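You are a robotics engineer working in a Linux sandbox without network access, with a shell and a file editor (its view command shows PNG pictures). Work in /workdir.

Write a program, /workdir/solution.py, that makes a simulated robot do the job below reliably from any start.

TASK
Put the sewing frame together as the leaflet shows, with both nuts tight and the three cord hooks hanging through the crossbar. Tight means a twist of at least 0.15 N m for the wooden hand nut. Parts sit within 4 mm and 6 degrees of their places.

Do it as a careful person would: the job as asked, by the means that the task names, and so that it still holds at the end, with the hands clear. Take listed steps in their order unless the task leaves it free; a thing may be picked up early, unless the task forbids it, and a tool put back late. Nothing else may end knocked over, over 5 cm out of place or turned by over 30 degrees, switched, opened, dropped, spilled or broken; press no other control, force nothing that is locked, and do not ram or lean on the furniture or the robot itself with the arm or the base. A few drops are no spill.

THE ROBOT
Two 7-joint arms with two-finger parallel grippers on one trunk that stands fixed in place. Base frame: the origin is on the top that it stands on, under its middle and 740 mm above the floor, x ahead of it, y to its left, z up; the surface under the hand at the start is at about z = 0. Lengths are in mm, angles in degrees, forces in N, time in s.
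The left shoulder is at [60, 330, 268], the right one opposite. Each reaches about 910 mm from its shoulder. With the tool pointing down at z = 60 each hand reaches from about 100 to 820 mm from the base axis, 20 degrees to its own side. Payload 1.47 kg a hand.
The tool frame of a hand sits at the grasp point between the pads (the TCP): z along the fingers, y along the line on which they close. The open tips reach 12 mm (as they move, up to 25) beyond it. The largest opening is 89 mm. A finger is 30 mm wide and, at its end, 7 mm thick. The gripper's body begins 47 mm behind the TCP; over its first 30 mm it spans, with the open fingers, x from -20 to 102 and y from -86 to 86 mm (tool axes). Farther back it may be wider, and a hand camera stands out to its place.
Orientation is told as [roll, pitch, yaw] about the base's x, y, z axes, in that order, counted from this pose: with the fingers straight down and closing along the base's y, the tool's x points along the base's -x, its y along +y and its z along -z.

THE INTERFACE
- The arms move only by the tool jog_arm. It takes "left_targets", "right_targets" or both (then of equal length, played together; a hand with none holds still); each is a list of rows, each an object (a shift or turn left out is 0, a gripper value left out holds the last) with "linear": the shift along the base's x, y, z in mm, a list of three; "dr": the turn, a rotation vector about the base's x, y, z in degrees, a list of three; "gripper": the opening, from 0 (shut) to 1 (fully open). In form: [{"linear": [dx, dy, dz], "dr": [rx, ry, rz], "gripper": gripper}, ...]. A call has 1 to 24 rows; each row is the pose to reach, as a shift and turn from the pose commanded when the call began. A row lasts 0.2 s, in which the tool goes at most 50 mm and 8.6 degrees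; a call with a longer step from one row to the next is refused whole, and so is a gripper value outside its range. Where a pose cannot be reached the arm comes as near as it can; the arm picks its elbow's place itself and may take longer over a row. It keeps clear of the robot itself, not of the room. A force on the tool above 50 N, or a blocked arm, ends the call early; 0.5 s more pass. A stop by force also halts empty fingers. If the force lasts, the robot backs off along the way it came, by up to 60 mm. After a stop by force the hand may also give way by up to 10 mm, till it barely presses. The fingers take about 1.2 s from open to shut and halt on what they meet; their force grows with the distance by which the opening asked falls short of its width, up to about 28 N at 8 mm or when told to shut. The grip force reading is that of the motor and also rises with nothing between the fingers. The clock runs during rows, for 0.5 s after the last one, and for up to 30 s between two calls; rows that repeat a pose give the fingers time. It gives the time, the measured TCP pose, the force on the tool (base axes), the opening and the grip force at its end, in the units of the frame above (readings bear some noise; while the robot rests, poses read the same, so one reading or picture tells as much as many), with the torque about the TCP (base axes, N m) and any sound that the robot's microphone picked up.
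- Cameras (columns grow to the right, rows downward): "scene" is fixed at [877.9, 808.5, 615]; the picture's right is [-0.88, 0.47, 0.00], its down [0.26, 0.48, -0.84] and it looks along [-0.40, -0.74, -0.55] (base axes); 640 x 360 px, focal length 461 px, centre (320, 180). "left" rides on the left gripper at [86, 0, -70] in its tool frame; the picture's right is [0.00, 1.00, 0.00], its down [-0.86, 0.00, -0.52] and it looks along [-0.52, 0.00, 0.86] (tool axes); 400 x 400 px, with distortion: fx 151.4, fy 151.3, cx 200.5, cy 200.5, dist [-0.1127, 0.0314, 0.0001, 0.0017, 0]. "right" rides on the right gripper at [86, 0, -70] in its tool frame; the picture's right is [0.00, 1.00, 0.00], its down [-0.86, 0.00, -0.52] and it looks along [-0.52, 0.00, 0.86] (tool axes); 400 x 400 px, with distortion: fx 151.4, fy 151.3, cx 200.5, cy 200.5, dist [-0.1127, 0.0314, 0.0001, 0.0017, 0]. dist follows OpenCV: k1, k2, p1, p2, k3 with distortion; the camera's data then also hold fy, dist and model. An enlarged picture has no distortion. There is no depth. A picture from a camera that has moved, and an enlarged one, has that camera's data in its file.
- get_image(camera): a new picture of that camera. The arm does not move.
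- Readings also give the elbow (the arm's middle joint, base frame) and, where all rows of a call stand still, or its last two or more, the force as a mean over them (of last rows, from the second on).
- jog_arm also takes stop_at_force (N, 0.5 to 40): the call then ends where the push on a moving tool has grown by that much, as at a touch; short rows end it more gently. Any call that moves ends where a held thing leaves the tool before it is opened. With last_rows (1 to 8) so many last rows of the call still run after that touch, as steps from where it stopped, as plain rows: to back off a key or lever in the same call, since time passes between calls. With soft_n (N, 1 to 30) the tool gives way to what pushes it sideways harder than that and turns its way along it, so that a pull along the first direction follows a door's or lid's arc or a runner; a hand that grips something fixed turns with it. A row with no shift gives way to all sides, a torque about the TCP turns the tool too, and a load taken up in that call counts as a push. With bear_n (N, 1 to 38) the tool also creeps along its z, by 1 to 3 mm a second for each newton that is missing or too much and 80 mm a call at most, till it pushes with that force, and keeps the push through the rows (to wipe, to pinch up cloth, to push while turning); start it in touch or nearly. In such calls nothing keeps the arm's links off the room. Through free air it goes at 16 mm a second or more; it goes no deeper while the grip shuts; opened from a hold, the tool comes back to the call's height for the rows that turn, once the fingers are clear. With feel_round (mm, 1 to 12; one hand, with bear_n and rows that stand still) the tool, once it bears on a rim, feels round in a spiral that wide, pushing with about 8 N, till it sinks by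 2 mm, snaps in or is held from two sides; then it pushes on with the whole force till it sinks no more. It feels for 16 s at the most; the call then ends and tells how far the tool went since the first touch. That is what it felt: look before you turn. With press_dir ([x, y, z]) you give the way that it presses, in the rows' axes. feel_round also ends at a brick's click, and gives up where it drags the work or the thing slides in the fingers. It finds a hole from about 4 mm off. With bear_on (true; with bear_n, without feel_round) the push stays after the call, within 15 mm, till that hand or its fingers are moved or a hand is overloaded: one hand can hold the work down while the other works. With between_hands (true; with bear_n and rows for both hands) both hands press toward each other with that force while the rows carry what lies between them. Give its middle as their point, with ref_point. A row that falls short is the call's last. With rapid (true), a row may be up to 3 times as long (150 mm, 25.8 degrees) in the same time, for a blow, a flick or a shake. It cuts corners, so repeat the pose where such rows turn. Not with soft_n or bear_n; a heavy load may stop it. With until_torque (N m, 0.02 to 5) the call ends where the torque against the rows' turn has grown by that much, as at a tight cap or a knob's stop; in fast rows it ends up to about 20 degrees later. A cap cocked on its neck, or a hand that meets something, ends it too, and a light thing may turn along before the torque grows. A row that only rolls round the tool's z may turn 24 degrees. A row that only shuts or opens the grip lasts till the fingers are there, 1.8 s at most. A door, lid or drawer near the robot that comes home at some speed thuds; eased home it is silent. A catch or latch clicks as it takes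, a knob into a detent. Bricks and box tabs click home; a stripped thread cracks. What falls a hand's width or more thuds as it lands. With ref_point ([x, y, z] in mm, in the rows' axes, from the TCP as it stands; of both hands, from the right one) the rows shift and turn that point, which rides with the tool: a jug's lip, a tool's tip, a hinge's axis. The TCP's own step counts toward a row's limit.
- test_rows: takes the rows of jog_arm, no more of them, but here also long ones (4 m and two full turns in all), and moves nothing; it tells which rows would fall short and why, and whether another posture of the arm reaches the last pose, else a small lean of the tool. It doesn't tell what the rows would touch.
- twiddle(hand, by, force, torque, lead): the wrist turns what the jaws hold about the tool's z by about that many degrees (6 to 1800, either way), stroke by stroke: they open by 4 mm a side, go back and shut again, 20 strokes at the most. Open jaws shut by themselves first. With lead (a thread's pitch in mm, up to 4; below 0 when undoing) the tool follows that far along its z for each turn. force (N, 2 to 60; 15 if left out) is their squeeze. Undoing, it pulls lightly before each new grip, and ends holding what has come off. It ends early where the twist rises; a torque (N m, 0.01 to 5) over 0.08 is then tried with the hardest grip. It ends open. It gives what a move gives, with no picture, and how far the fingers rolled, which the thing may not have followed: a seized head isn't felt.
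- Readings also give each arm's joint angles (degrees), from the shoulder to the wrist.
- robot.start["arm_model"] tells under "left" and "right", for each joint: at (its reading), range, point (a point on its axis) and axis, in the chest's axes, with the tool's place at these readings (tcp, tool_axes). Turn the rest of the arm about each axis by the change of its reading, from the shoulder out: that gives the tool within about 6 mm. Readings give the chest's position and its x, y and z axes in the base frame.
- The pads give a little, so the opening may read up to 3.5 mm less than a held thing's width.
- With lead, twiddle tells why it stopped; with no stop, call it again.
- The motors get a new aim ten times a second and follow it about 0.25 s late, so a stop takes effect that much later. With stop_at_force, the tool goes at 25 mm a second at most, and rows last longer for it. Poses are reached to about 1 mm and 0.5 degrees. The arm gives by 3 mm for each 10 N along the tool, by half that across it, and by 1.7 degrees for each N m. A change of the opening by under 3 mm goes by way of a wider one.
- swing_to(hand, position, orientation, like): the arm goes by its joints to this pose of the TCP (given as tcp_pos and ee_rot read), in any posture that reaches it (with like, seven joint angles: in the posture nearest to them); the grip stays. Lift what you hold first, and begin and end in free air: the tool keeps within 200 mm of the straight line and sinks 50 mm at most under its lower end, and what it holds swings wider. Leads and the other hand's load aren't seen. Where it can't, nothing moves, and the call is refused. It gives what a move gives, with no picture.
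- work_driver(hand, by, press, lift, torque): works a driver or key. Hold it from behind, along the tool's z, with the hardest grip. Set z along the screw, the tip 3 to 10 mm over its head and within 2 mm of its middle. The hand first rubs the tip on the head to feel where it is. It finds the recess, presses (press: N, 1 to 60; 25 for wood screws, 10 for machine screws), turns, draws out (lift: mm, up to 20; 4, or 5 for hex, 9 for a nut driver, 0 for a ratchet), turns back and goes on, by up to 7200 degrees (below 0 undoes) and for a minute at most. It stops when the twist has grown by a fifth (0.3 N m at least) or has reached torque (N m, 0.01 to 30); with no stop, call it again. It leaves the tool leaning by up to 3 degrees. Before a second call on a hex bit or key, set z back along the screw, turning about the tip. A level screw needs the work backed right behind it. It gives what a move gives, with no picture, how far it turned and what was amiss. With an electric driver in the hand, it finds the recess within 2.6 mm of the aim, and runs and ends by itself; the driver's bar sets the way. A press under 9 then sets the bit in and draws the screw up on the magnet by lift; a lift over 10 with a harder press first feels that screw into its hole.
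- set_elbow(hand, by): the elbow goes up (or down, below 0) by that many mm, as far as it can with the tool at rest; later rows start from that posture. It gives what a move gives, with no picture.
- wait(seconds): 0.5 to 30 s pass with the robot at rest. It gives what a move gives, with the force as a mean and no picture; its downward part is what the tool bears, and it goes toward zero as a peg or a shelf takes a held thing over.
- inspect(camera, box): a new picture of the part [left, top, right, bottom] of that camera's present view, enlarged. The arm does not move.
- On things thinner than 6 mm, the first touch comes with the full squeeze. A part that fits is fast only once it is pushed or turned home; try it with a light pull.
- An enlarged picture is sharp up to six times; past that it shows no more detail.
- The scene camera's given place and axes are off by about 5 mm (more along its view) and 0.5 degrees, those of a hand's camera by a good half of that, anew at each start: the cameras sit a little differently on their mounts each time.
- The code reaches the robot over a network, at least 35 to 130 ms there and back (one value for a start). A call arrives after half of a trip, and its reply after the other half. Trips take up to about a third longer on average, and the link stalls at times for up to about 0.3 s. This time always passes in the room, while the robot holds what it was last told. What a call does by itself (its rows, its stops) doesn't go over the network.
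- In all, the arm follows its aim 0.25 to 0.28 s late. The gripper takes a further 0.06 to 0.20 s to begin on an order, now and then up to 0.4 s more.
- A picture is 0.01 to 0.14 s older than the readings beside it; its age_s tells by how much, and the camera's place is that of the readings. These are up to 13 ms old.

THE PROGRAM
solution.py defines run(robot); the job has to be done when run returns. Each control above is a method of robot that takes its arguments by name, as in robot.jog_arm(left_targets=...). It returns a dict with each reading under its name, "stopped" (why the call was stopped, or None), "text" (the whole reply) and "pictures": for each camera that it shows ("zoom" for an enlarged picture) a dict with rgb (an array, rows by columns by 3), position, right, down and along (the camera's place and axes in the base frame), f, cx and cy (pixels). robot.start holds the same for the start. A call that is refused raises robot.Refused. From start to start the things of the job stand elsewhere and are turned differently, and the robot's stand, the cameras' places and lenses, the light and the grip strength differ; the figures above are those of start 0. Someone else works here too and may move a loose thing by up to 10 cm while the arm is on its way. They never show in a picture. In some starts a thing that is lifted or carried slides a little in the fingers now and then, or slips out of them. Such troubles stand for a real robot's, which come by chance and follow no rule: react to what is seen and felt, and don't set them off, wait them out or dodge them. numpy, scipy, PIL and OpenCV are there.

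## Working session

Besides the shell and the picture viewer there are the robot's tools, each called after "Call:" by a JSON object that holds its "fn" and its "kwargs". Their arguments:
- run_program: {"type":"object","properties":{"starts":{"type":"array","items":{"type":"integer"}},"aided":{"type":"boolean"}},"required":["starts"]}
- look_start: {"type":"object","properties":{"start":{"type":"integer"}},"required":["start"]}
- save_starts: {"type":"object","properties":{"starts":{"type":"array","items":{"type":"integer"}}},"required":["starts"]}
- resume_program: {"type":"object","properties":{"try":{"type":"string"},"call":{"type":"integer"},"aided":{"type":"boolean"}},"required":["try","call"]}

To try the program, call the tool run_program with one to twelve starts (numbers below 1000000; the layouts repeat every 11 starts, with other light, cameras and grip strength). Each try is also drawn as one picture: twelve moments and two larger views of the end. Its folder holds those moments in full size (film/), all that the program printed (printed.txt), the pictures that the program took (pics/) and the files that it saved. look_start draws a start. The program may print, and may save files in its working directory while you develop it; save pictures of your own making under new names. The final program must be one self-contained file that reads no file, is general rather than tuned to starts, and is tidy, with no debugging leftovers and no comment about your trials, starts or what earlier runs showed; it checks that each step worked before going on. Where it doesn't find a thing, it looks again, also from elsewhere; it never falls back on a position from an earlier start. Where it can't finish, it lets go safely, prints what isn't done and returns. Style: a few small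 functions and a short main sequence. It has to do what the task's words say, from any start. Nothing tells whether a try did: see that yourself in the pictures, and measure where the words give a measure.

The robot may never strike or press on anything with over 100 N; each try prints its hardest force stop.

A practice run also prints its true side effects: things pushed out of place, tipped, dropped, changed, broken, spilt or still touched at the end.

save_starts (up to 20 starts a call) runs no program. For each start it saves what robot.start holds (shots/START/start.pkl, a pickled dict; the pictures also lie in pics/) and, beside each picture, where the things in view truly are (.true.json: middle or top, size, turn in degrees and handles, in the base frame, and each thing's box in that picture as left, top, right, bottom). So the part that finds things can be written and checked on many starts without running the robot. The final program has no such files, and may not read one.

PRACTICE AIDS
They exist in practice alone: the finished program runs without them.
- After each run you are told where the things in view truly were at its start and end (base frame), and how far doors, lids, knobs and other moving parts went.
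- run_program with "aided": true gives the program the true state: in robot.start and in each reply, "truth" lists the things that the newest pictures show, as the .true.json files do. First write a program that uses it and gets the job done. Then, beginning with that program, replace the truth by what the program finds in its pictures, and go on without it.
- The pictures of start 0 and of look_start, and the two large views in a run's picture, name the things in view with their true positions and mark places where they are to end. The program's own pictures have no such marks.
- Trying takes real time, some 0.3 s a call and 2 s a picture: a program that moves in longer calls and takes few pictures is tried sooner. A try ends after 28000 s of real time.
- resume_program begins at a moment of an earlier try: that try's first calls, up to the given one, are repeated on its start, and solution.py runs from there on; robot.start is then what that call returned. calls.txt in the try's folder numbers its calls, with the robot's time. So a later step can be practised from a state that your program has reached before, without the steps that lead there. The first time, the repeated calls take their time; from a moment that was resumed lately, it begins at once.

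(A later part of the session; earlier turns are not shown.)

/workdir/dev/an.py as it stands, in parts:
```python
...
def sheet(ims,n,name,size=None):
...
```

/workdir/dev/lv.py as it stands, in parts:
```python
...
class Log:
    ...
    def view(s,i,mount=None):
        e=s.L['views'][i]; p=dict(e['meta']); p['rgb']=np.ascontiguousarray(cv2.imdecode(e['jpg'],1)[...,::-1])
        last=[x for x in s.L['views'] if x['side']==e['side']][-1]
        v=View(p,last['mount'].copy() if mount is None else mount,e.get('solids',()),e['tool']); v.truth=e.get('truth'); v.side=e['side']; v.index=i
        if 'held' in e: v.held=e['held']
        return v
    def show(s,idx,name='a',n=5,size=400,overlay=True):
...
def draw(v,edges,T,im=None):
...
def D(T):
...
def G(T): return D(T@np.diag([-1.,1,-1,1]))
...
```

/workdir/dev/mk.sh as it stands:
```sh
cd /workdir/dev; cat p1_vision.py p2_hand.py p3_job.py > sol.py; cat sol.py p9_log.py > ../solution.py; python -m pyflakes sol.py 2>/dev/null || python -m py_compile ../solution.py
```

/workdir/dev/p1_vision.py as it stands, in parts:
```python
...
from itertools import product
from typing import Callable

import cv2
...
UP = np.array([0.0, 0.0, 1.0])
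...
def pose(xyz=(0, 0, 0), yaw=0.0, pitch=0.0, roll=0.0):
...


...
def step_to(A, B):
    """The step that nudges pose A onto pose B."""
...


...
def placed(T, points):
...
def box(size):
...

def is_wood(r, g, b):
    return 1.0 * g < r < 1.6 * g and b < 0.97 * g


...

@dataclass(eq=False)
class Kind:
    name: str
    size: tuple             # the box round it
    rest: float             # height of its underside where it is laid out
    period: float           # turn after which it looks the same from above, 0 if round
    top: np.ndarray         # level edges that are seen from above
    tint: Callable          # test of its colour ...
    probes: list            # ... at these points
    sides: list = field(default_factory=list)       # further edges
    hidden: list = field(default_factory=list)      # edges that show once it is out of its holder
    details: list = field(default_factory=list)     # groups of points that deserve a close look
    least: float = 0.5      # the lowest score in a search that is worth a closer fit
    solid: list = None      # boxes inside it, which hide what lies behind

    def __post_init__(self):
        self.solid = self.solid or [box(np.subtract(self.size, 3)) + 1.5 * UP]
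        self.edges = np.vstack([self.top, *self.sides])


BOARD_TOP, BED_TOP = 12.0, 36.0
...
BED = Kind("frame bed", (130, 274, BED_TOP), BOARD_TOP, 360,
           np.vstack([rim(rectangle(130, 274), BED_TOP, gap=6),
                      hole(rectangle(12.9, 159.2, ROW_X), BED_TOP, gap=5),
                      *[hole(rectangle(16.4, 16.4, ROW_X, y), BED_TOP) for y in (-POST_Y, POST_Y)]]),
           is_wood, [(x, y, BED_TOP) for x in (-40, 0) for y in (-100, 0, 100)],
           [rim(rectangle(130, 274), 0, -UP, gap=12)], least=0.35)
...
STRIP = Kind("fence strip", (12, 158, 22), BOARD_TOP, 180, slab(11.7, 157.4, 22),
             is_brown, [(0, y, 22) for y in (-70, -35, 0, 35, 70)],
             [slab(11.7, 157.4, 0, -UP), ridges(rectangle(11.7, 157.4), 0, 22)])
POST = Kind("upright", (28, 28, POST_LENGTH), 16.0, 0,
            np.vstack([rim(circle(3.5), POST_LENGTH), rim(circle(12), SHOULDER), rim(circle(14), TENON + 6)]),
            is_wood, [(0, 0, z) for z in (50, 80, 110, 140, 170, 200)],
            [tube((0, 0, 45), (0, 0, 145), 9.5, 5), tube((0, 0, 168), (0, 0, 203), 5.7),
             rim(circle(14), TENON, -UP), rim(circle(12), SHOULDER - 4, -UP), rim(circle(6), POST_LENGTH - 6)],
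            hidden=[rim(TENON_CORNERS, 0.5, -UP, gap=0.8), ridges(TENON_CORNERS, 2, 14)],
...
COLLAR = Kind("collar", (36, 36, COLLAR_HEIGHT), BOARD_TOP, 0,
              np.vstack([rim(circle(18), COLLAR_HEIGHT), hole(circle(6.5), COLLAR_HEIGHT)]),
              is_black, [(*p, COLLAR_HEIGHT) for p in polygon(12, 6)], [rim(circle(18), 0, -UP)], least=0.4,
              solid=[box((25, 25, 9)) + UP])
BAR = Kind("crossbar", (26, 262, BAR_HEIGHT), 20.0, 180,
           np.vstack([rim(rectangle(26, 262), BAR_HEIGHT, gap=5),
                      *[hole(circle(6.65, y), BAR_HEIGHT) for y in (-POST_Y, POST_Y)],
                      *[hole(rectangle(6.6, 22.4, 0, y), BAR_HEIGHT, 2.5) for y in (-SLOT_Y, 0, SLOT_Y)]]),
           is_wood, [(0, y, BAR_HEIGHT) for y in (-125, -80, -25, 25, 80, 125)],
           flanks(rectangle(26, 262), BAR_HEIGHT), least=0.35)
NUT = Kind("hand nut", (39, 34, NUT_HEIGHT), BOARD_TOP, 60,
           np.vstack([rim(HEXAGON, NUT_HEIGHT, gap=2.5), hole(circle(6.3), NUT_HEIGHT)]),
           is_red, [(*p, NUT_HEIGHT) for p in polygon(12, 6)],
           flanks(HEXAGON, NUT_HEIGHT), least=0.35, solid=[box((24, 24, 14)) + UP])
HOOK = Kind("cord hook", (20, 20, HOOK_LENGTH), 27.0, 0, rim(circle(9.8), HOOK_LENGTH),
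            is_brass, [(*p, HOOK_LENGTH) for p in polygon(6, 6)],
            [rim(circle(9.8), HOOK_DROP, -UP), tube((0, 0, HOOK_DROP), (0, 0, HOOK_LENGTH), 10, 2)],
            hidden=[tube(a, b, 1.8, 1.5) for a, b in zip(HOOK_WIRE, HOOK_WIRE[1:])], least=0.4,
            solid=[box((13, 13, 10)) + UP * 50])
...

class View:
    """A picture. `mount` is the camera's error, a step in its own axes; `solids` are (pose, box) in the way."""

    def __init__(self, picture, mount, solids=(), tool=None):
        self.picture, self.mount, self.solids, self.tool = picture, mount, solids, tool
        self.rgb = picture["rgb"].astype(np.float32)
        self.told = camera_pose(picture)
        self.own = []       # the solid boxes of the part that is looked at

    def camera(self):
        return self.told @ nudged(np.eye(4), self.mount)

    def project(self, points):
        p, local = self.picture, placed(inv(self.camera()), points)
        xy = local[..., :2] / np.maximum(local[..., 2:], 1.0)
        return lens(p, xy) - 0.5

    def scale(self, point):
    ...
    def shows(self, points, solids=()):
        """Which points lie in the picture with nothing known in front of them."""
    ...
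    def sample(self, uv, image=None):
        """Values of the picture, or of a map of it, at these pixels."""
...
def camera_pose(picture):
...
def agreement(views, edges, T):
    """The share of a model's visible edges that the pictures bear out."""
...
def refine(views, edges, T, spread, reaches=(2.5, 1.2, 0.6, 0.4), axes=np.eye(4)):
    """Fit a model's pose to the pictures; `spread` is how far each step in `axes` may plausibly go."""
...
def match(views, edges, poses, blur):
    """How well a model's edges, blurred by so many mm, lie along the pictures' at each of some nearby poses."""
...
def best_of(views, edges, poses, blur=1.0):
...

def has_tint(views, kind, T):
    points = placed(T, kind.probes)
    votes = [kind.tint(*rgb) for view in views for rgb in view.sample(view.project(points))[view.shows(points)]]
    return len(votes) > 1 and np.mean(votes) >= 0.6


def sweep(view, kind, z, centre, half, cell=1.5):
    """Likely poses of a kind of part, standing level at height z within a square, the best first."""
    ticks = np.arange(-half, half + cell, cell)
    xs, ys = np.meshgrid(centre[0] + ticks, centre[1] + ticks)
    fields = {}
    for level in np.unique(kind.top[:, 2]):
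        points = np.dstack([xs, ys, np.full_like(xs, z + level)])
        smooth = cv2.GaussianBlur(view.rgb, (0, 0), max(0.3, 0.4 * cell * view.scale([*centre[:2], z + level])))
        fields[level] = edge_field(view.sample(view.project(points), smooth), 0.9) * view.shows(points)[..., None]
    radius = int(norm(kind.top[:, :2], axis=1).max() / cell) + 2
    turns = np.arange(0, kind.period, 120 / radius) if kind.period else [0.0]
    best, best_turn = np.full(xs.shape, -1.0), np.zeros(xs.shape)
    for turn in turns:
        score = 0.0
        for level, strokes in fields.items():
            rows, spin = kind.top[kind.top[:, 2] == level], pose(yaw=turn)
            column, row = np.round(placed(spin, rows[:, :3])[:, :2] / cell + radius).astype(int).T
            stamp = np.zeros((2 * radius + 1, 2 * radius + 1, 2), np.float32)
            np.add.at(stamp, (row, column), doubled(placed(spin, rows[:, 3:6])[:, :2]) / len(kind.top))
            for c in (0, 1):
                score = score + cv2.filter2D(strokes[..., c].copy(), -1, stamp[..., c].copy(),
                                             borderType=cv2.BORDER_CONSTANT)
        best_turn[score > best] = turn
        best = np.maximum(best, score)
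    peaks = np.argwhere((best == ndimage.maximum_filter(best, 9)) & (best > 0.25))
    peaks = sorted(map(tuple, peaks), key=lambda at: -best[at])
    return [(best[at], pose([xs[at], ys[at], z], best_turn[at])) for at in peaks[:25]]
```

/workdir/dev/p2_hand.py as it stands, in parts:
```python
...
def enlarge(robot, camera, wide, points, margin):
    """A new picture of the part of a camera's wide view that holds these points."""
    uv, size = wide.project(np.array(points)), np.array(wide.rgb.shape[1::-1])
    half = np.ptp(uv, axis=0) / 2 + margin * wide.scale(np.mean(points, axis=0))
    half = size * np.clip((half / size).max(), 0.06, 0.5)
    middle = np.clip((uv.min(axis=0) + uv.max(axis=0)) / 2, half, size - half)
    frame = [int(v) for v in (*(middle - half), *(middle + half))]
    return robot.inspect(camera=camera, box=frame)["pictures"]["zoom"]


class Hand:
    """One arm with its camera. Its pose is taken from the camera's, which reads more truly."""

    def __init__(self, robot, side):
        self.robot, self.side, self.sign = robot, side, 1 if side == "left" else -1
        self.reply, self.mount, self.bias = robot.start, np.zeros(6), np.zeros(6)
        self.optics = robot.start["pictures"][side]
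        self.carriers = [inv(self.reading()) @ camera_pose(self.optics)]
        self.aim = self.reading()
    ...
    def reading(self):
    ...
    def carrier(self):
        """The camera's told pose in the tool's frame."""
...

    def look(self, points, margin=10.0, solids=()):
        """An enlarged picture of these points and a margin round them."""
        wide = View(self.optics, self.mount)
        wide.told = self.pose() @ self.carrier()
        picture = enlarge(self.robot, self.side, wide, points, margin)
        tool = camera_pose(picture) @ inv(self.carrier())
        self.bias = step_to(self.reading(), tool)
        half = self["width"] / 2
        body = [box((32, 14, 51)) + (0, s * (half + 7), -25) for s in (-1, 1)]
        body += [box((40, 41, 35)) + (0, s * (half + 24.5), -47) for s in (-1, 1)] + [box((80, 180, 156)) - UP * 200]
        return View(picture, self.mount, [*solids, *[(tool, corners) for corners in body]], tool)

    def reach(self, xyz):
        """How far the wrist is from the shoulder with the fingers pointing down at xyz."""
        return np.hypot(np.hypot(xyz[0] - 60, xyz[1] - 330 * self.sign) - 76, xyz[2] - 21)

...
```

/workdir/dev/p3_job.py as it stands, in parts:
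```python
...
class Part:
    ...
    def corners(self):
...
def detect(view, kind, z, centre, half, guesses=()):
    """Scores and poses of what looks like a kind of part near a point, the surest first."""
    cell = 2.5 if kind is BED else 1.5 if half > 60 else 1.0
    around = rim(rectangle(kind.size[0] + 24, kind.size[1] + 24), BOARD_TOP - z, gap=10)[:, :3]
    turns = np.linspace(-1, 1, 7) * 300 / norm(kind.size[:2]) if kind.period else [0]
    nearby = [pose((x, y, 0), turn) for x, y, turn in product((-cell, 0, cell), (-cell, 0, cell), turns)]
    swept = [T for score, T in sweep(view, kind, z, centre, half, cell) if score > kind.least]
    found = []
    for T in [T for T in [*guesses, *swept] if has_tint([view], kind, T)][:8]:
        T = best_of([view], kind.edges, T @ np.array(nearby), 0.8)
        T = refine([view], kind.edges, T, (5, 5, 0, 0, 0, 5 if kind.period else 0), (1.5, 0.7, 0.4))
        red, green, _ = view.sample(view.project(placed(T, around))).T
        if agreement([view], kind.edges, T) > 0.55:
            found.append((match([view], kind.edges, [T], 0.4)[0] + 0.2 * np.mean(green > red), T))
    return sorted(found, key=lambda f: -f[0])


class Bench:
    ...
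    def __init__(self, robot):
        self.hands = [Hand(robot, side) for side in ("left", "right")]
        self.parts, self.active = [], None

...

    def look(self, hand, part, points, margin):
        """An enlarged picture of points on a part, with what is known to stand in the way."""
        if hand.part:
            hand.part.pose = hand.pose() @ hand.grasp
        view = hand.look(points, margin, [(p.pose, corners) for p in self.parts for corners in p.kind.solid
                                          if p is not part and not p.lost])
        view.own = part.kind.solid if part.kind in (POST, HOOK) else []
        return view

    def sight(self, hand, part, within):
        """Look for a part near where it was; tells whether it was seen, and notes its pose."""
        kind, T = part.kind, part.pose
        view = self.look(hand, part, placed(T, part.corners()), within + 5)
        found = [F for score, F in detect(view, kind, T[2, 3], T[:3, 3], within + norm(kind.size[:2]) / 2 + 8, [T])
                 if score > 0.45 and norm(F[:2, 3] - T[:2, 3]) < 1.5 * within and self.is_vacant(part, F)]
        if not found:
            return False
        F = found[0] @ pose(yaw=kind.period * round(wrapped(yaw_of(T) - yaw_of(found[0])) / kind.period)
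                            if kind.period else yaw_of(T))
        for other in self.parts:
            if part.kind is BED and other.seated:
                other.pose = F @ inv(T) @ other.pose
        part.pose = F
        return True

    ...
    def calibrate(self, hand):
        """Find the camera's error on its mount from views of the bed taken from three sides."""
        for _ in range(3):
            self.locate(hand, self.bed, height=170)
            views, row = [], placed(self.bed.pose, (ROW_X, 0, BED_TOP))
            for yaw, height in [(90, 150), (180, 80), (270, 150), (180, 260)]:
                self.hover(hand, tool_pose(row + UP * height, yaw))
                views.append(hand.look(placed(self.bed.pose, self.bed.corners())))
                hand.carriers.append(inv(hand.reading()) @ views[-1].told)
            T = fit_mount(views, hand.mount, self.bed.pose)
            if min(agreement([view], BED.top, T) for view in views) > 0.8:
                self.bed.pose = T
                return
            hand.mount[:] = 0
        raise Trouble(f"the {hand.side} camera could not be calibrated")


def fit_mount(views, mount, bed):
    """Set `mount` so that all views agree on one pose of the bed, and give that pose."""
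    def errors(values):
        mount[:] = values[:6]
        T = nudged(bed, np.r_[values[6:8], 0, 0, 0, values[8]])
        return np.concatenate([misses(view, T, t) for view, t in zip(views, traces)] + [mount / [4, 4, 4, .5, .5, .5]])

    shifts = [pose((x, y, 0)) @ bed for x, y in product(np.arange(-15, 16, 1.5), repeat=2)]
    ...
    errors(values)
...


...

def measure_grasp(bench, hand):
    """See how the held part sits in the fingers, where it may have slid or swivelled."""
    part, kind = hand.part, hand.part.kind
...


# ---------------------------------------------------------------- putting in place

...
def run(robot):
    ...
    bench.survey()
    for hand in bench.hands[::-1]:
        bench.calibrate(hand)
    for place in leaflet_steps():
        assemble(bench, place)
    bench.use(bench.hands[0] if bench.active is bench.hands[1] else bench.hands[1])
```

```bash
cd /workdir; for s in 0 1; do echo START $s; sed -n '/==== fence/,$p' runs/008_start$s/trace.txt | grep -v "^  \|Traceback" | cut -c1-190 | sed 's/  */ /g' | head -70; done
```

```text
START 0
 107.0 c58 v32 sight left frame bed 8 True [397.3 127.9 12. ] rpy[ 0. 0. -0.3]
 107.0 c59 v33 grasp fence strip 0.84 [-0.2 0. 35.3] rpy[ 0.2 0. -90.1] w 12.0 yaw -0.1 TRUE-est [ 0.8 0.3 -7.4] yaw 0.0 tilt 1
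 107.0 c60 v34 place [432.3 127.8 39. ] rpy[ 0. 0. -0.3]
 116.2 c67 v34 . jog_arm left {'stop_at_force': 5} [432.8, 128.2, 81.7] F [-0.3, -1.4, 1.0] T [0.05, 0.01, 0.22] w 12.0 {'stopped in row 5 (left hand)': "the force on the tool changed by
 117.5 c68 v34 . jog_arm left {'stop_at_force': 9} [432.8, 128.2, 81.7] F [-0.2, 0.0, 0.6] T [0.04, 0.04, 0.15] w 12.0 {'stopped in row 4 (left hand)': "the force on the tool changed by 
 118.8 c69 v34 . jog_arm left {'stop_at_force': 13} [432.8, 128.2, 81.7] F [-0.9, -0.2, 1.7] T [0.06, 0.0, 0.15] w 12.0 {'stopped in row 4 (left hand)': "the force on the tool changed by
 122.0 c72 v35 sight left frame bed 8 True [396.1 129.4 12. ] rpy[ 0. 0. -0.2]
 122.0 c73 v36 grasp fence strip 0.79 [-0.5 -0. 35.3] rpy[ 0.2 0. -90.2] w 12.0 yaw -0.4 TRUE-est [ 0.3 1.2 -7.2] yaw 0.0 tilt 4
 122.0 c74 v37 place [431.1 129.3 39. ] rpy[ 0. 0. -0.2]
 131.1 c81 v37 . jog_arm left {'stop_at_force': 5} [431.2, 129.2, 81.6] F [-0.8, -0.1, 1.0] T [0.04, 0.02, 0.05] w 12.0 {'stopped in row 5 (left hand)': "the force on the tool changed by
 132.5 c82 v37 . jog_arm left {'stop_at_force': 9} [431.2, 128.9, 81.6] F [-1.5, -0.1, 1.7] T [-0.01, 0.02, 0.08] w 12.0 {'stopped in row 4 (left hand)': "the force on the tool changed b
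 134.0 c83 v37 . jog_arm left {'stop_at_force': 13} [431.2, 128.8, 81.6] F [-1.4, 0.0, 1.8] T [0.03, 0.04, 0.05] w 12.0 {'stopped in row 5 (left hand)': "the force on the tool changed by
 137.1 c86 v38 sight left frame bed 8 True [394.7 130.7 12. ] rpy[ 0. 0. -0.4]
 137.1 c87 v39 grasp fence strip 0.83 [-0.5 0.1 35.3] rpy[ 0.2 0. -90.2] w 12.0 yaw -0.3 TRUE-est [ 0.1 0.8 -6.7] yaw -1.0 tilt 4
 137.1 c88 v40 place [429.7 130.5 39. ] rpy[ 0. 0. -0.4]
 143.6 c92 v40 . jog_arm left {'stop_at_force': 5} [429.6, 130.5, 81.3] F [0.8, -2.0, -0.6] T [-0.01, -0.09, 0.06] w 12.0 {'stopped in row 5 (left hand)': "the force on the tool changed 
 144.8 c93 v40 . jog_arm left {'stop_at_force': 9} [429.3, 130.8, 81.3] F [0.9, -2.3, 0.9] T [-0.02, -0.03, 0.12] w 12.0 {'stopped in row 3 (left hand)': "the force on the tool changed b
 146.2 c94 v40 . jog_arm left {'stop_at_force': 13} [429.3, 130.8, 81.2] F [2.0, -1.2, 0.7] T [-0.07, -0.11, 0.07] w 12.0 {'stopped in row 4 (left hand)': "the force on the tool changed 
 149.3 c97 v41 sight left frame bed 8 True [391.7 134. 12. ] rpy[ 0. 0. -0.7]
 149.3 c98 v42 grasp fence strip 0.82 [-0.5 0.1 35.3] rpy[ 0.2 0. -90.1] w 12.0 yaw -0.6 TRUE-est [-0.5 0.8 -6.9] yaw -1.0 tilt 4
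 149.3 c99 v43 place [426.7 133.6 39. ] rpy[ 0. 0. -0.7]
 157.4 c105 v43 . jog_arm left {'stop_at_force': 5} [426.4, 133.0, 84.9] F [4.1, 1.0, 0.7] T [0.02, -0.14, -0.03] w 12.0 {'stopped in row 4 (left hand)': "the force on the tool changed b
 158.6 c106 v43 . jog_arm left {'stop_at_force': 9} [425.9, 132.9, 84.9] F [3.4, 0.4, 1.3] T [0.02, -0.16, 0.0] w 12.0 {'stopped in row 3 (left hand)': "the force on the tool changed by 
 160.1 c107 v43 . jog_arm left {'stop_at_force': 13} [426.1, 133.0, 84.7] F [1.1, 0.3, 1.7] T [-0.01, 0.01, 0.0] w 12.0 {'stopped in row 4 (left hand)': "the force on the tool changed by
 161.2 c108 v43 TROUBLE the fence strip does not go into its place
<run_path>.Trouble: the fence strip does not go into its place

 161.2 c108 v43 end cpu 36.607639564
START 1
 105.8 c57 v32 sight left frame bed 8 True [398.9 -73.8 12. ] rpy[0. 0. 0.2]
 105.8 c58 v33 grasp fence strip 0.89 [ 1.7 0.2 36.1] rpy[ -0.2 -0.2 -90.3] w 11.9 yaw 0.3 TRUE-est [-1.2 1. -0.1] yaw 0.0 tilt 0
 105.8 c59 v34 place [433.9 -73.7 39. ] rpy[0. 0. 0.2]
 111.0 c62 v34 . jog_arm left {'stop_at_force': 5} [433.3, -75.0, 82.5] F [0.6, 0.5, 0.4] T [-0.02, 0.01, 0.01] w 11.9 {'stopped in row 4 (left hand)': "the force on the tool changed by 
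 112.8 c63 v34 entered, left -0.2
 115.7 c67 v36 DONE fence strip 0
 115.7 c67 v36 ==== upright 112.0
 125.1 c71 v37 sight right upright 15 True [ 388.9 -277.7 16. ] rpy[0. 0. 1.1]
 127.9 c73 v38 sight right upright 10 True [ 388.7 -277.9 16. ] rpy[0. 0. 2.3]
 141.9 c80 v39 sight right frame bed 8 True [398.8 -73. 12. ] rpy[ 0. 0. -0.1]
 141.9 c82 v41 grasp upright 0.87 [ 0.4 0.3 189. ] rpy[ 0.1 0. 169.5] w 12.0 yaw -1.6 TRUE-est [-0.4 -0.6 -0.2] yaw -2.0 tilt 0
 141.9 c83 v42 place [434. 38.9 20. ] rpy[ 0. 0. -0.1]
 150.4 c87 v42 . jog_arm right {'stop_at_force': 5} [432.8, 39.0, 209.2] F [-0.5, -0.4, 1.0] T [-0.03, -0.02, 0.04] w 12.0 {'stopped in row 15 (right hand)': "the force on the tool chang
 150.4 c87 v42 entered, left 0.2
 152.8 c91 v44 DONE upright 112.0
 152.8 c91 v44 ==== upright -112.0
 157.4 c93 v45 sight right upright 15 True [ 389. -357.8 16. ] rpy[0. 0. 0.6]
 159.2 c95 v46 sight right upright 10 True [ 388.5 -357.9 16. ] rpy[0. 0. 0.6]
 172.5 c102 v47 sight right frame bed 8 True [399.1 -72.6 12. ] rpy[ 0. 0. -0.]
 172.5 c104 v49 grasp upright 0.88 [ -0.2 0.2 189.9] rpy[ 0. 0.3 169. ] w 11.6 yaw -0.0 TRUE-est [-0.5 0.2 0.5] yaw -1.0 tilt 0
 172.5 c105 v50 place [ 434. -184.7 20. ] rpy[ 0. 0. -0.]
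 182.8 c111 v50 entered, left -0.3
 185.6 c115 v52 DONE upright -112.0
 185.6 c115 v52 ==== collar 112.0
 188.5 c117 v53 sight right collar 15 True [ 513.6 -277.8 12. ] rpy[0. 0. 0.]
 190.8 c119 v54 sight right collar 10 False [ 513.6 -277.8 12. ] rpy[0. 0. 0.]
 192.5 c121 v55 sight right collar 15 True [ 513.9 -277.6 12. ] rpy[0. 0. 0.]
 194.2 c123 v56 sight right collar 10 False [ 513.9 -277.6 12. ] rpy[0. 0. 0.]
 195.9 c125 v57 sight right collar 15 True [ 513.9 -277.8 12. ] rpy[0. 0. 0.]
 197.7 c127 v58 sight right collar 10 True [ 513.6 -277.5 12. ] rpy[0. 0. 0.]
 206.2 c131 v59 sight right frame bed 8 True [398.5 -72.9 12. ] rpy[ 0. 0. -0.1]
 206.2 c132 v60 grasp collar 0.81 [-0.7 0.1 26.3] rpy[ 0.1 0.1 -179.8] w 35.9 yaw -0.0 TRUE-est [-0.6 0.5 -0.6] yaw 0.0 tilt 0
 206.2 c133 v61 tip 112.0 [433.4 38.9 230. ] lean [-0.2 -0.2 -0. ]
 206.2 c133 v61 place [433.4 38.9 183.5] rpy[ 0. 0. -0.1]
 217.9 c139 v61 . jog_arm right {'stop_at_force': 5} [433.2, 39.5, 209.2] F [0.2, 0.1, 1.2] T [-0.03, 0.0, 0.03] w 35.9 {'stopped in row 23 (right hand)': "the force on the tool changed 
 217.9 c139 v61 entered, left -0.5
 220.3 c143 v63 DONE collar 112.0
 220.3 c143 v63 ==== collar -112.0
 225.2 c145 v64 sight right collar 15 True [ 513.6 -357.6 12. ] rpy[0. 0. 0.]
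 226.9 c147 v65 sight right collar 10 True [ 513.6 -357.8 12. ] rpy[0. 0. 0.]
 238.4 c156 v66 sight right frame bed 8 True [399.1 -72.9 12. ] rpy[ 0. 0. -0.]
 238.4 c157 v67 grasp collar 0.89 [ 0.4 0.1 26.3] rpy[ 0.2 0.1 -179.8] w 36.0 yaw 0.0 TRUE-est [-0.5 -0.1 -0.4] yaw 0.0 tilt 0
 238.4 c158 v68 tip -112.0 [ 433.9 -185. 230. ] lean [-0.1 -0.1 -0. ]
 238.4 c158 v68 place [ 433.9 -185. 183.5] rpy[ 0. 0. -0.]
 249.3 c163 v68 entered, left 0.0
 252.1 c167 v70 DONE collar -112.0
 252.1 c167 v70 ==== crossbar 0
 256.4 c169 v71 sight right crossbar 15 True [538.8 -72.7 20. ] rpy[ 0. 0. -0.]
 259.4 c171 v72 sight right crossbar 10 True [538.8 -73. 20. ] rpy[ 0. 0. -0.]
 266.4 c175 v73 sight right frame bed 8 True [398.8 -72.9 12. ] rpy[ 0. 0. -0.1]
 266.4 c176 v74 grasp crossbar 0.99 [-0.3 0.1 25.6] rpy[-0.1 0. 90.2] w 25.9 yaw 0.0 TRUE-est [-1. 0.2 -0.4] yaw 0.0 tilt 0
 266.4 c177 v75 tip -112.0 [ 433.6 -184.8 230. ] lean [-0.1 0.1 -0. ]
 266.4 c178 v76 tip 112.0 [433.9 39.1 230. ] lean [0. 0. 0.]
 266.4 c178 v76 place [433.7 -72.9 194.5] rpy[ 0. 0. -0.1]
 278.7 c185 v76 . jog_arm right {'stop_at_force': 5} [433.4, -73.5, 219.9] F [-0.3, -0.1, 0.9] T [-0.08, 0.01, 0.01] w 25.9 {'stopped in row 19 (right hand)': "the force on the tool chan
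 278.7 c185 v76 entered, left -0.3
 281.1 c189 v78 DONE crossbar 0
 281.1 c189 v78 ==== hand nut -112.0
 290.5 c193 v79 sight left hand nut 15 False [453.9 135.1 12. ] rpy[ 0. 0. -0.5]
 294.0 c195 v80 sight left hand nut 120 False [453.9 135.1 12. ] rpy[ 0. 0. -0.5]
 296.1 c197 v81 sight left hand nut 120 False [453.9 135.1 12. ] rpy[ 0. 0. -0.5]
 298.9 c199 v82 sight left hand nut 120 True [453.7 131.6 12. ] rpy[ 0. 0. -0.4]
 302.5 c201 v83 sight left hand nut 15 False [453.7 131.6 12. ] rpy[ 0. 0. -0.4]
 306.2 c203 v84 sight left hand nut 120 False [453.7 131.6 12. ] rpy[ 0. 0. -0.4]
 308.3 c205 v85 sight left hand nut 120 False [453.7 131.6 12. ] rpy[ 0. 0. -0.4]
 311.1 c207 v86 sight left hand nut 120 True [453.4 131.8 12. ] rpy[ 0. 0. -0.1]
 314.8 c209 v87 sight left hand nut 15 False [453.4 131.8 12. ] rpy[ 0. 0. -0.1]
 318.2 c211 v88 sight left hand nut 120 False [453.4 131.8 12. ] rpy[ 0. 0. -0.1]
 320.3 c213 v89 sight left hand nut 120 False [453.4 131.8 12. ] rpy[ 0. 0. -0.1]
 323.1 c215 v90 sight left hand nut 120 True [453.6 131.8 12. ] rpy[ 0. 0. -0.2]
```

```bash
cd /workdir/dev; cat > t4.py <<'E'
from lv import *
a=Log(8,0); b=Log(8,1)
ims=[]
for l,idx in((a,(32,33,35)),(b,(32,39,40,41,42,53,59,73,78,79,80,81))):
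    l.show(idx,'tmp',n=len(idx)); im=cv2.imread('/workdir/v/tmp.png')[...,::-1]
    ims+=[im[:,i*400:(i+1)*400] for i in range(len(idx))]
sheet(ims,5,'a',380)
for i,k,T in((78,NUT,pose((453.5,131.8,12))),(79,NUT,pose((453.5,131.8,12))),(53,COLLAR,pose((513.6,-277.8,12)))):
    v=b.view(i); print(v.sample(v.project(placed(T,k.probes))).round().tolist(), match([v],k.edges,[T],.4),agreement([v],k.edges,T))
E
python t4.py
```

```text
[[77.0, 25.0, 4.0], [68.0, 21.0, 3.0], [63.0, 17.0, 1.0], [43.0, 10.0, 1.0], [109.0, 39.0, 15.0], [156.0, 68.0, 44.0]] [0.82] 0.7777777777777778
[[154.0, 79.0, 58.0], [77.0, 26.0, 7.0], [73.0, 22.0, 3.0], [98.0, 36.0, 18.0], [88.0, 29.0, 6.0], [171.0, 96.0, 73.0]] [0.76] 0.9696969696969697
[[55.0, 42.0, 23.0], [42.0, 34.0, 13.0], [41.0, 33.0, 10.0], [41.0, 30.0, 8.0], [41.0, 31.0, 6.0], [49.0, 38.0, 16.0]] [0.87] 0.970873786407767
```

View /workdir/v/a.png

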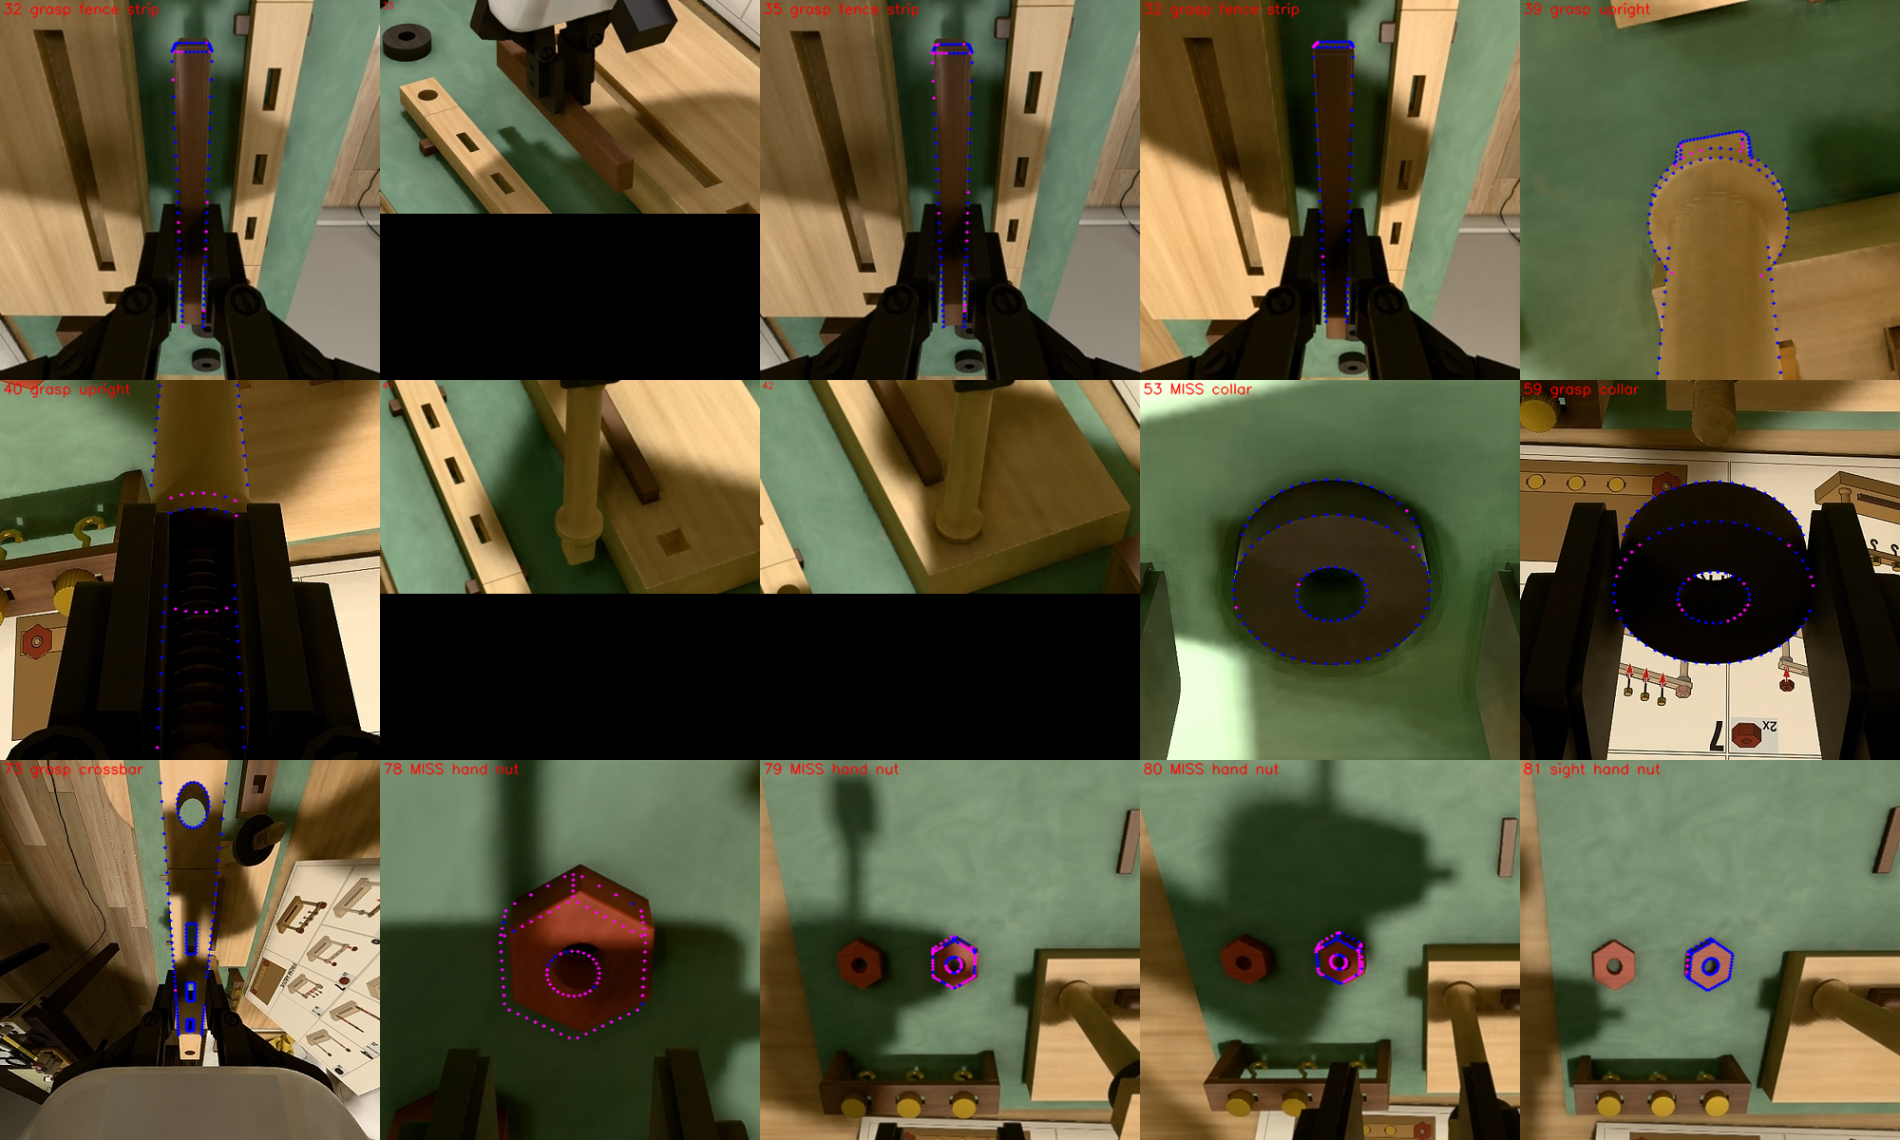

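```bash
cd /workdir/dev; python - <<'E'
s=open('p1_vision.py').read()
a=s.index('def is_wood'); b=s.index('@dataclass(eq=False)\nclass Kind')
s=s[:a]+'''# Colours, as ranges of hue (degrees) and of chroma.
WOOD, BROWN, RED = ((24, 58), (15, 255)), ((5, 62), (8, 110)), ((-10, 23), (25, 255))
BLACK, BRASS = ((-180, 80), (0, 48)), ((34, 66), (25, 255))


'''+s[b:]
for k in ('wood','brown','red','black','brass'): s=s.replace('is_'+k,k.upper())
s=s.replace("    tint: Callable          # test of its colour ...","    tint: tuple             # its colour ...").replace("from typing import Callable\n","")
a=s.index('def has_tint'); b=s.index('def sweep')
s=s[:a]+'''def has_tint(view, kind, T):
    points = placed(T, kind.probes)
    rgb = view.sample(view.project(points))[view.shows(points)]
    (low, high), (pale, vivid) = kind.tint
    chroma = np.ptp(rgb, axis=1)
    hue = np.degrees(np.arctan2(np.sqrt(3) * (rgb[:, 1] - rgb[:, 2]), rgb @ (2, -1, -1))) * (chroma > 7)
    return len(rgb) > 1 and np.mean((low <= hue) & (hue <= high) & (pale <= chroma) & (chroma <= vivid)) >= 0.5


'''+s[b:]
open('p1_vision.py','w').write(s)

s=open('p2_hand.py').read()
a=s.index('    def look'); b=s.index('    def reach')
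s=s[:a]+'''    def solids(self):
        """Boxes that stand for the fingers, their links and the gripper's body."""
        half = self["width"] / 2
        boxes = [box((30, 14, 50)) + (0, s * (half + 7), -25) for s in (-1, 1)]
        boxes += [box((40, 41, 35)) + (0, s * (half + 24.5), -47) for s in (-1, 1)]
        return [(self.pose(), corners) for corners in [*boxes, box((70, 130, 250)) - UP * 304]]

    def look(self, points, margin=10.0):
        """An enlarged picture of these points and a margin round them."""
        wide = View(self.optics, self.mount)
        wide.told = self.pose() @ self.carrier()
        view = enlarge(self.robot, self.side, wide, points, margin)
        self.bias = step_to(self.reading(), view.told @ inv(self.carrier()))
        view.solids = self.solids()
        return view

'''+s[b:]
s=s.replace('''    return robot.inspect(camera=camera, box=frame)["pictures"]["zoom"]''','''    return View(robot.inspect(camera=camera, box=frame)["pictures"]["zoom"], wide.mount)''')
s=s.replace('''class Hand:''','''class Overlook:
    """The fixed camera, which sees held parts from the side."""

    def __init__(self, robot):
        self.robot, self.wide = robot, View(robot.start["pictures"]["scene"], np.zeros(6))

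    def look(self, points, margin=10.0):
        return enlarge(self.robot, "scene", self.wide, points, margin)

    def align(self, seen, true):
        """Correct the camera's pose, given where something appears to be and where it is."""
        wide = self.wide
        wide.mount[:] = step_to(np.eye(4), inv(wide.told) @ true @ inv(seen) @ wide.camera())


class Hand:''')
open('p2_hand.py','w').write(s)
s=open('p1_vision.py').read()
a=s.index('class View'); b=s.index('    def camera(self)')
s=s[:a]+'''class View:
    """A picture. `mount` is the camera's error: a step in its own axes."""

    def __init__(self, picture, mount):
        self.picture, self.mount, self.told = picture, mount, camera_pose(picture)
        self.rgb = picture["rgb"].astype(np.float32)
        self.solids = []    # poses and boxes of what is in the way
        self.own = []       # boxes inside the part that is looked at

'''+s[b:]
open('p1_vision.py','w').write(s)

s=open('p3_job.py').read()
s=s.replace("has_tint([view], kind, T)","has_tint(view, kind, T)")
a=s.index('    def look(self, hand, part'); b=s.index('    def sight')
s=s[:a]+'''    def look(self, eye, part, points, margin):
        """An enlarged picture of points on a part, with what is known to stand in the way."""
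        view = eye.look(points, margin)
        for hand in self.hands:
            if hand.part:
                hand.part.pose = hand.pose() @ hand.grasp
        view.solids = [solid for hand in self.hands for solid in hand.solids()]
        view.solids += [(p.pose, corners) for p in self.parts if p is not part and not p.lost for corners in p.kind.solid]
        view.own = part.kind.solid if part.kind in (POST, HOOK) else []
        return view

'''+s[b:]
s=s.replace("        self.parts, self.active = [], None","        self.scene = Overlook(robot)\n        self.parts, self.active = [], None")
s=s.replace('''def fit_mount(''','''    def calibrate_scene(self):
        """Find the fixed camera's error from its view of the bed; tells whether that worked."""
        bed = self.bed
        view = self.look(self.scene, bed, placed(bed.pose, bed.corners()), 35)
        for _, T in detect(view, BED, BOARD_TOP, bed.pose[:3, 3], 220)[:1]:
            self.scene.align(refine([view], BED.edges, T, (9, 9, 9, 0.4, 0.4, 0.4)), bed.pose)
        return agreement([view], BED.top, bed.pose) > 0.7


def fit_mount(''').replace('''be calibrated")


    def calibrate_scene''','''be calibrated")

    def calibrate_scene''')
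a=s.index('def measure_grasp'); b=s.index('# ---------------------------------------------------------------- putting')
s=s[:a]+'''def fit_held(views, kind, tool, grasp):
    """The pose of a held part. It may have slid down, tipped between the pads or swivelled."""
    edges, pads = np.vstack([kind.edges, *kind.hidden]), tool @ pose((0, 0, 18))
    held = inv(pads) @ tool @ grasp
    arm = norm(placed(held, box(kind.size)), axis=1).max()
    slides = [pads @ pose(pitch=turn) @ pose((x, 0, z)) @ held for z, x, turn in product(
        np.arange(-4, 22, 1.5), np.arange(-4.5, 4.6, 1.5), np.linspace(-1, 1, 17) * min(700 / arm, 20))]
    fits = []
    for T in tool @ grasp, best_of(views, edges, slides):
        if kind.hidden:
            T = best_of(views, np.vstack(kind.hidden), [T @ pose(yaw=turn) for turn in np.arange(-24, 24.1, 2)], 0.4)
        spread = (1, 0.3, 1, 0.15, 100 / arm, 4 if kind.hidden else 0.3 if kind.period else 0)
        T = refine(views, edges, T, spread, (1.2, 0.7, 0.4), tool)
        fits.append((match(views, edges, [T], 0.4)[0] - 0.02 * len(fits), T))
    return max(fits, key=lambda fit: fit[0])


def measure_grasp(bench, hand):
    """See how the held part sits in the fingers; gives the score of the fit."""
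    part, T = hand.part, hand.pose() @ hand.grasp
    close = placed(T, part.kind.details[0] if part.kind.details else part.corners())
    views = [bench.look(hand, part, close - UP * 5, 14)]
    if part.kind is POST:
        views.append(bench.look(hand, part, placed(T, part.kind.details[1]), 25))
    if part.kind in (STRIP, POST):
        views.append(bench.look(bench.scene, part, close, 30))
    score, part.pose = fit_held(views, part.kind, hand.pose(), hand.grasp)
    hand.grasp = inv(hand.pose()) @ part.pose
    return score


'''+s[b:]
s=s.replace('''    for hand in bench.hands[::-1]:
        bench.calibrate(hand)
''','''    for hand in bench.hands[::-1]:
        bench.calibrate(hand)
    bench.park(hand)
    bench.calibrate_scene()
''')
open('p3_job.py','w').write(s)
s=open('lv.py').read()
s=s.replace("v=View(p,last['mount'].copy() if mount is None else mount,e.get('solids',()),e['tool']);","v=View(p,last['mount'].copy() if mount is None else mount); v.solids=e.get('solids',[]); v.tool=e['tool'];")
open('lv.py','w').write(s)
E
sh mk.sh
cat > t4.py <<'E'
from lv import *
import time
ims=[]
for st,bed,cases in((0,pose((397.6,127.6,12),-.1),[(STRIP,(32,33)),(STRIP,(35,36)),(STRIP,(38,39)),(STRIP,(41,42))]),(1,pose((398.8,-73,12)),[(STRIP,(32,33)),(POST,(39,40,41)),(POST,(47,48,49)),(COLLAR,(59,)),(BAR,(73,))])):
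    l=Log(8,st); i=[i for i,v in enumerate(l.L['views']) if v['side']=='scene'][0]
    v=l.view(i); F=detect(v,BED,12,bed[:3,3],220); T=refine([v],BED.edges,F[0][1],(9,9,9,.4,.4,.4)); print(i,F[0][0],D(F[0][1]),D(T))
    v.mount[:]=step_to(np.eye(4),inv(v.told)@bed@inv(T)@v.camera()); print(v.mount,agreement([v],BED.top,bed)); m=v.mount
    ims.append(draw(v,BED.edges,bed))
    for k,idx in cases:
        vs=[l.view(i,m if l.L['views'][i]['side']=='scene' else None) for i in idx]
        v0=vs[0]; v0.solids=v0.solids[:-1]+[(v0.tool,box((70,130,250))-UP*304)]
        for v in vs: v.solids=v0.solids; v.own=k.solid if k is POST else []
        g=l.L['views'][idx[0]]['held'][1]
        t=time.time(); s,T=fit_held(vs,k,v0.tool,g)
        c=placed(T,UP*k.size[2]/2); tr=min([x for x in v0.truth if x['name'].endswith(k.name)],key=lambda x:norm(x['centre']-c))
        print(k.name,round(s,2),G(g),'->',G(inv(v0.tool)@T),'true-est',tr['centre']-c,tr['yaw']-90,tr['tilt'],round(time.time()-t,1))
        ims.append(draw(vs[-1],np.vstack([k.edges,*k.hidden]),T))
sheet([i for i in ims if i.shape[1]==640],3,'a',600)
E
python t4.py
```

```text
18 1.0412428796258746 [399.  118.2  12. ] rpy[ 0.   0.  -0.1] [396.5 114.4   8.9] rpy[-0.2  0.1  0.1]
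[  1.62  -0.18 -11.35  -0.23   0.21   0.07] 1.0
fence strip 0.63 [-0.1  0.  35.3] rpy[  0.1   0.  -89.9] -> [ 0.4 -0.4 43.3] rpy[  0.    0.3 -89.7] true-est [ 1.19 -0.3   0.63] 0.0 1 0.4
fence strip 0.44 [-0.2  0.  35.3] rpy[  0.2   0.  -90.1] -> [-0.  -0.  39.2] rpy[  3.3   0.2 -90.1] true-est [ 0.19  0.14 -3.3 ] 0.0 4 0.4
fence strip 0.58 [-0.5 -0.  35.3] rpy[  0.2   0.  -90.2] -> [ 0.7 -1.2 41.8] rpy[ -0.2   2.4 -89.8] true-est [ 0.86 -0.35 -0.26] -1.0 4 0.4
fence strip 0.5 [-0.5  0.1 35.3] rpy[  0.2   0.  -90.2] -> [ 0.6 -0.4 42.1] rpy[  0.1   0.  -89.9] true-est [-0.11 -0.28 -0.21] -1.0 4 0.4
18 1.032729930604049 [395.6 -66.1  12. ] rpy[ 0.   0.  -0.1] [393.4 -69.8   7.1] rpy[-0.2  0.4 -0.1]
[ -0.71 -10.1   -2.79  -0.33  -0.3    0.17] 1.0
fence strip 0.69 [ 1.4  0.  36.1] rpy[ -0.2  -0.2 -90.2] -> [ 1.8  0.2 35.6] rpy[ -0.5  -0.2 -90.1] true-est [-1.22  0.99 -0.6 ] 0.0 0 0.3
upright 0.69 [  0.6   0.  189. ] rpy[  0.1  -0.1 167.8] -> [  0.5   0.2 188.8] rpy[  0.    0.  170.1] true-est [-0.49 -0.46 -0.38] -2.0 0 0.6
upright 0.68 [ -0.1   0.  190. ] rpy[  0.    0.1 168.9] -> [  0.3   0.1 187.6] rpy[  0.   -0.4 169.7] true-est [ 0.09  0.25 -1.8 ] -1.0 0 0.6
collar 0.7 [-0.4  0.  26.3] rpy[   0.1    0.  -179.8] -> [-0.7  0.1 26.2] rpy[   0.1    0.1 -179.8] true-est [-0.64  0.44 -0.66] 0.0 0 0.2
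crossbar 0.85 [-0.4  0.  25.8] rpy[-0.1  0.  90.3] -> [-0.3  0.1 25.3] rpy[-0.1  0.  90.2] true-est [-1.03  0.22 -0.68] 0.0 0 0.2
```

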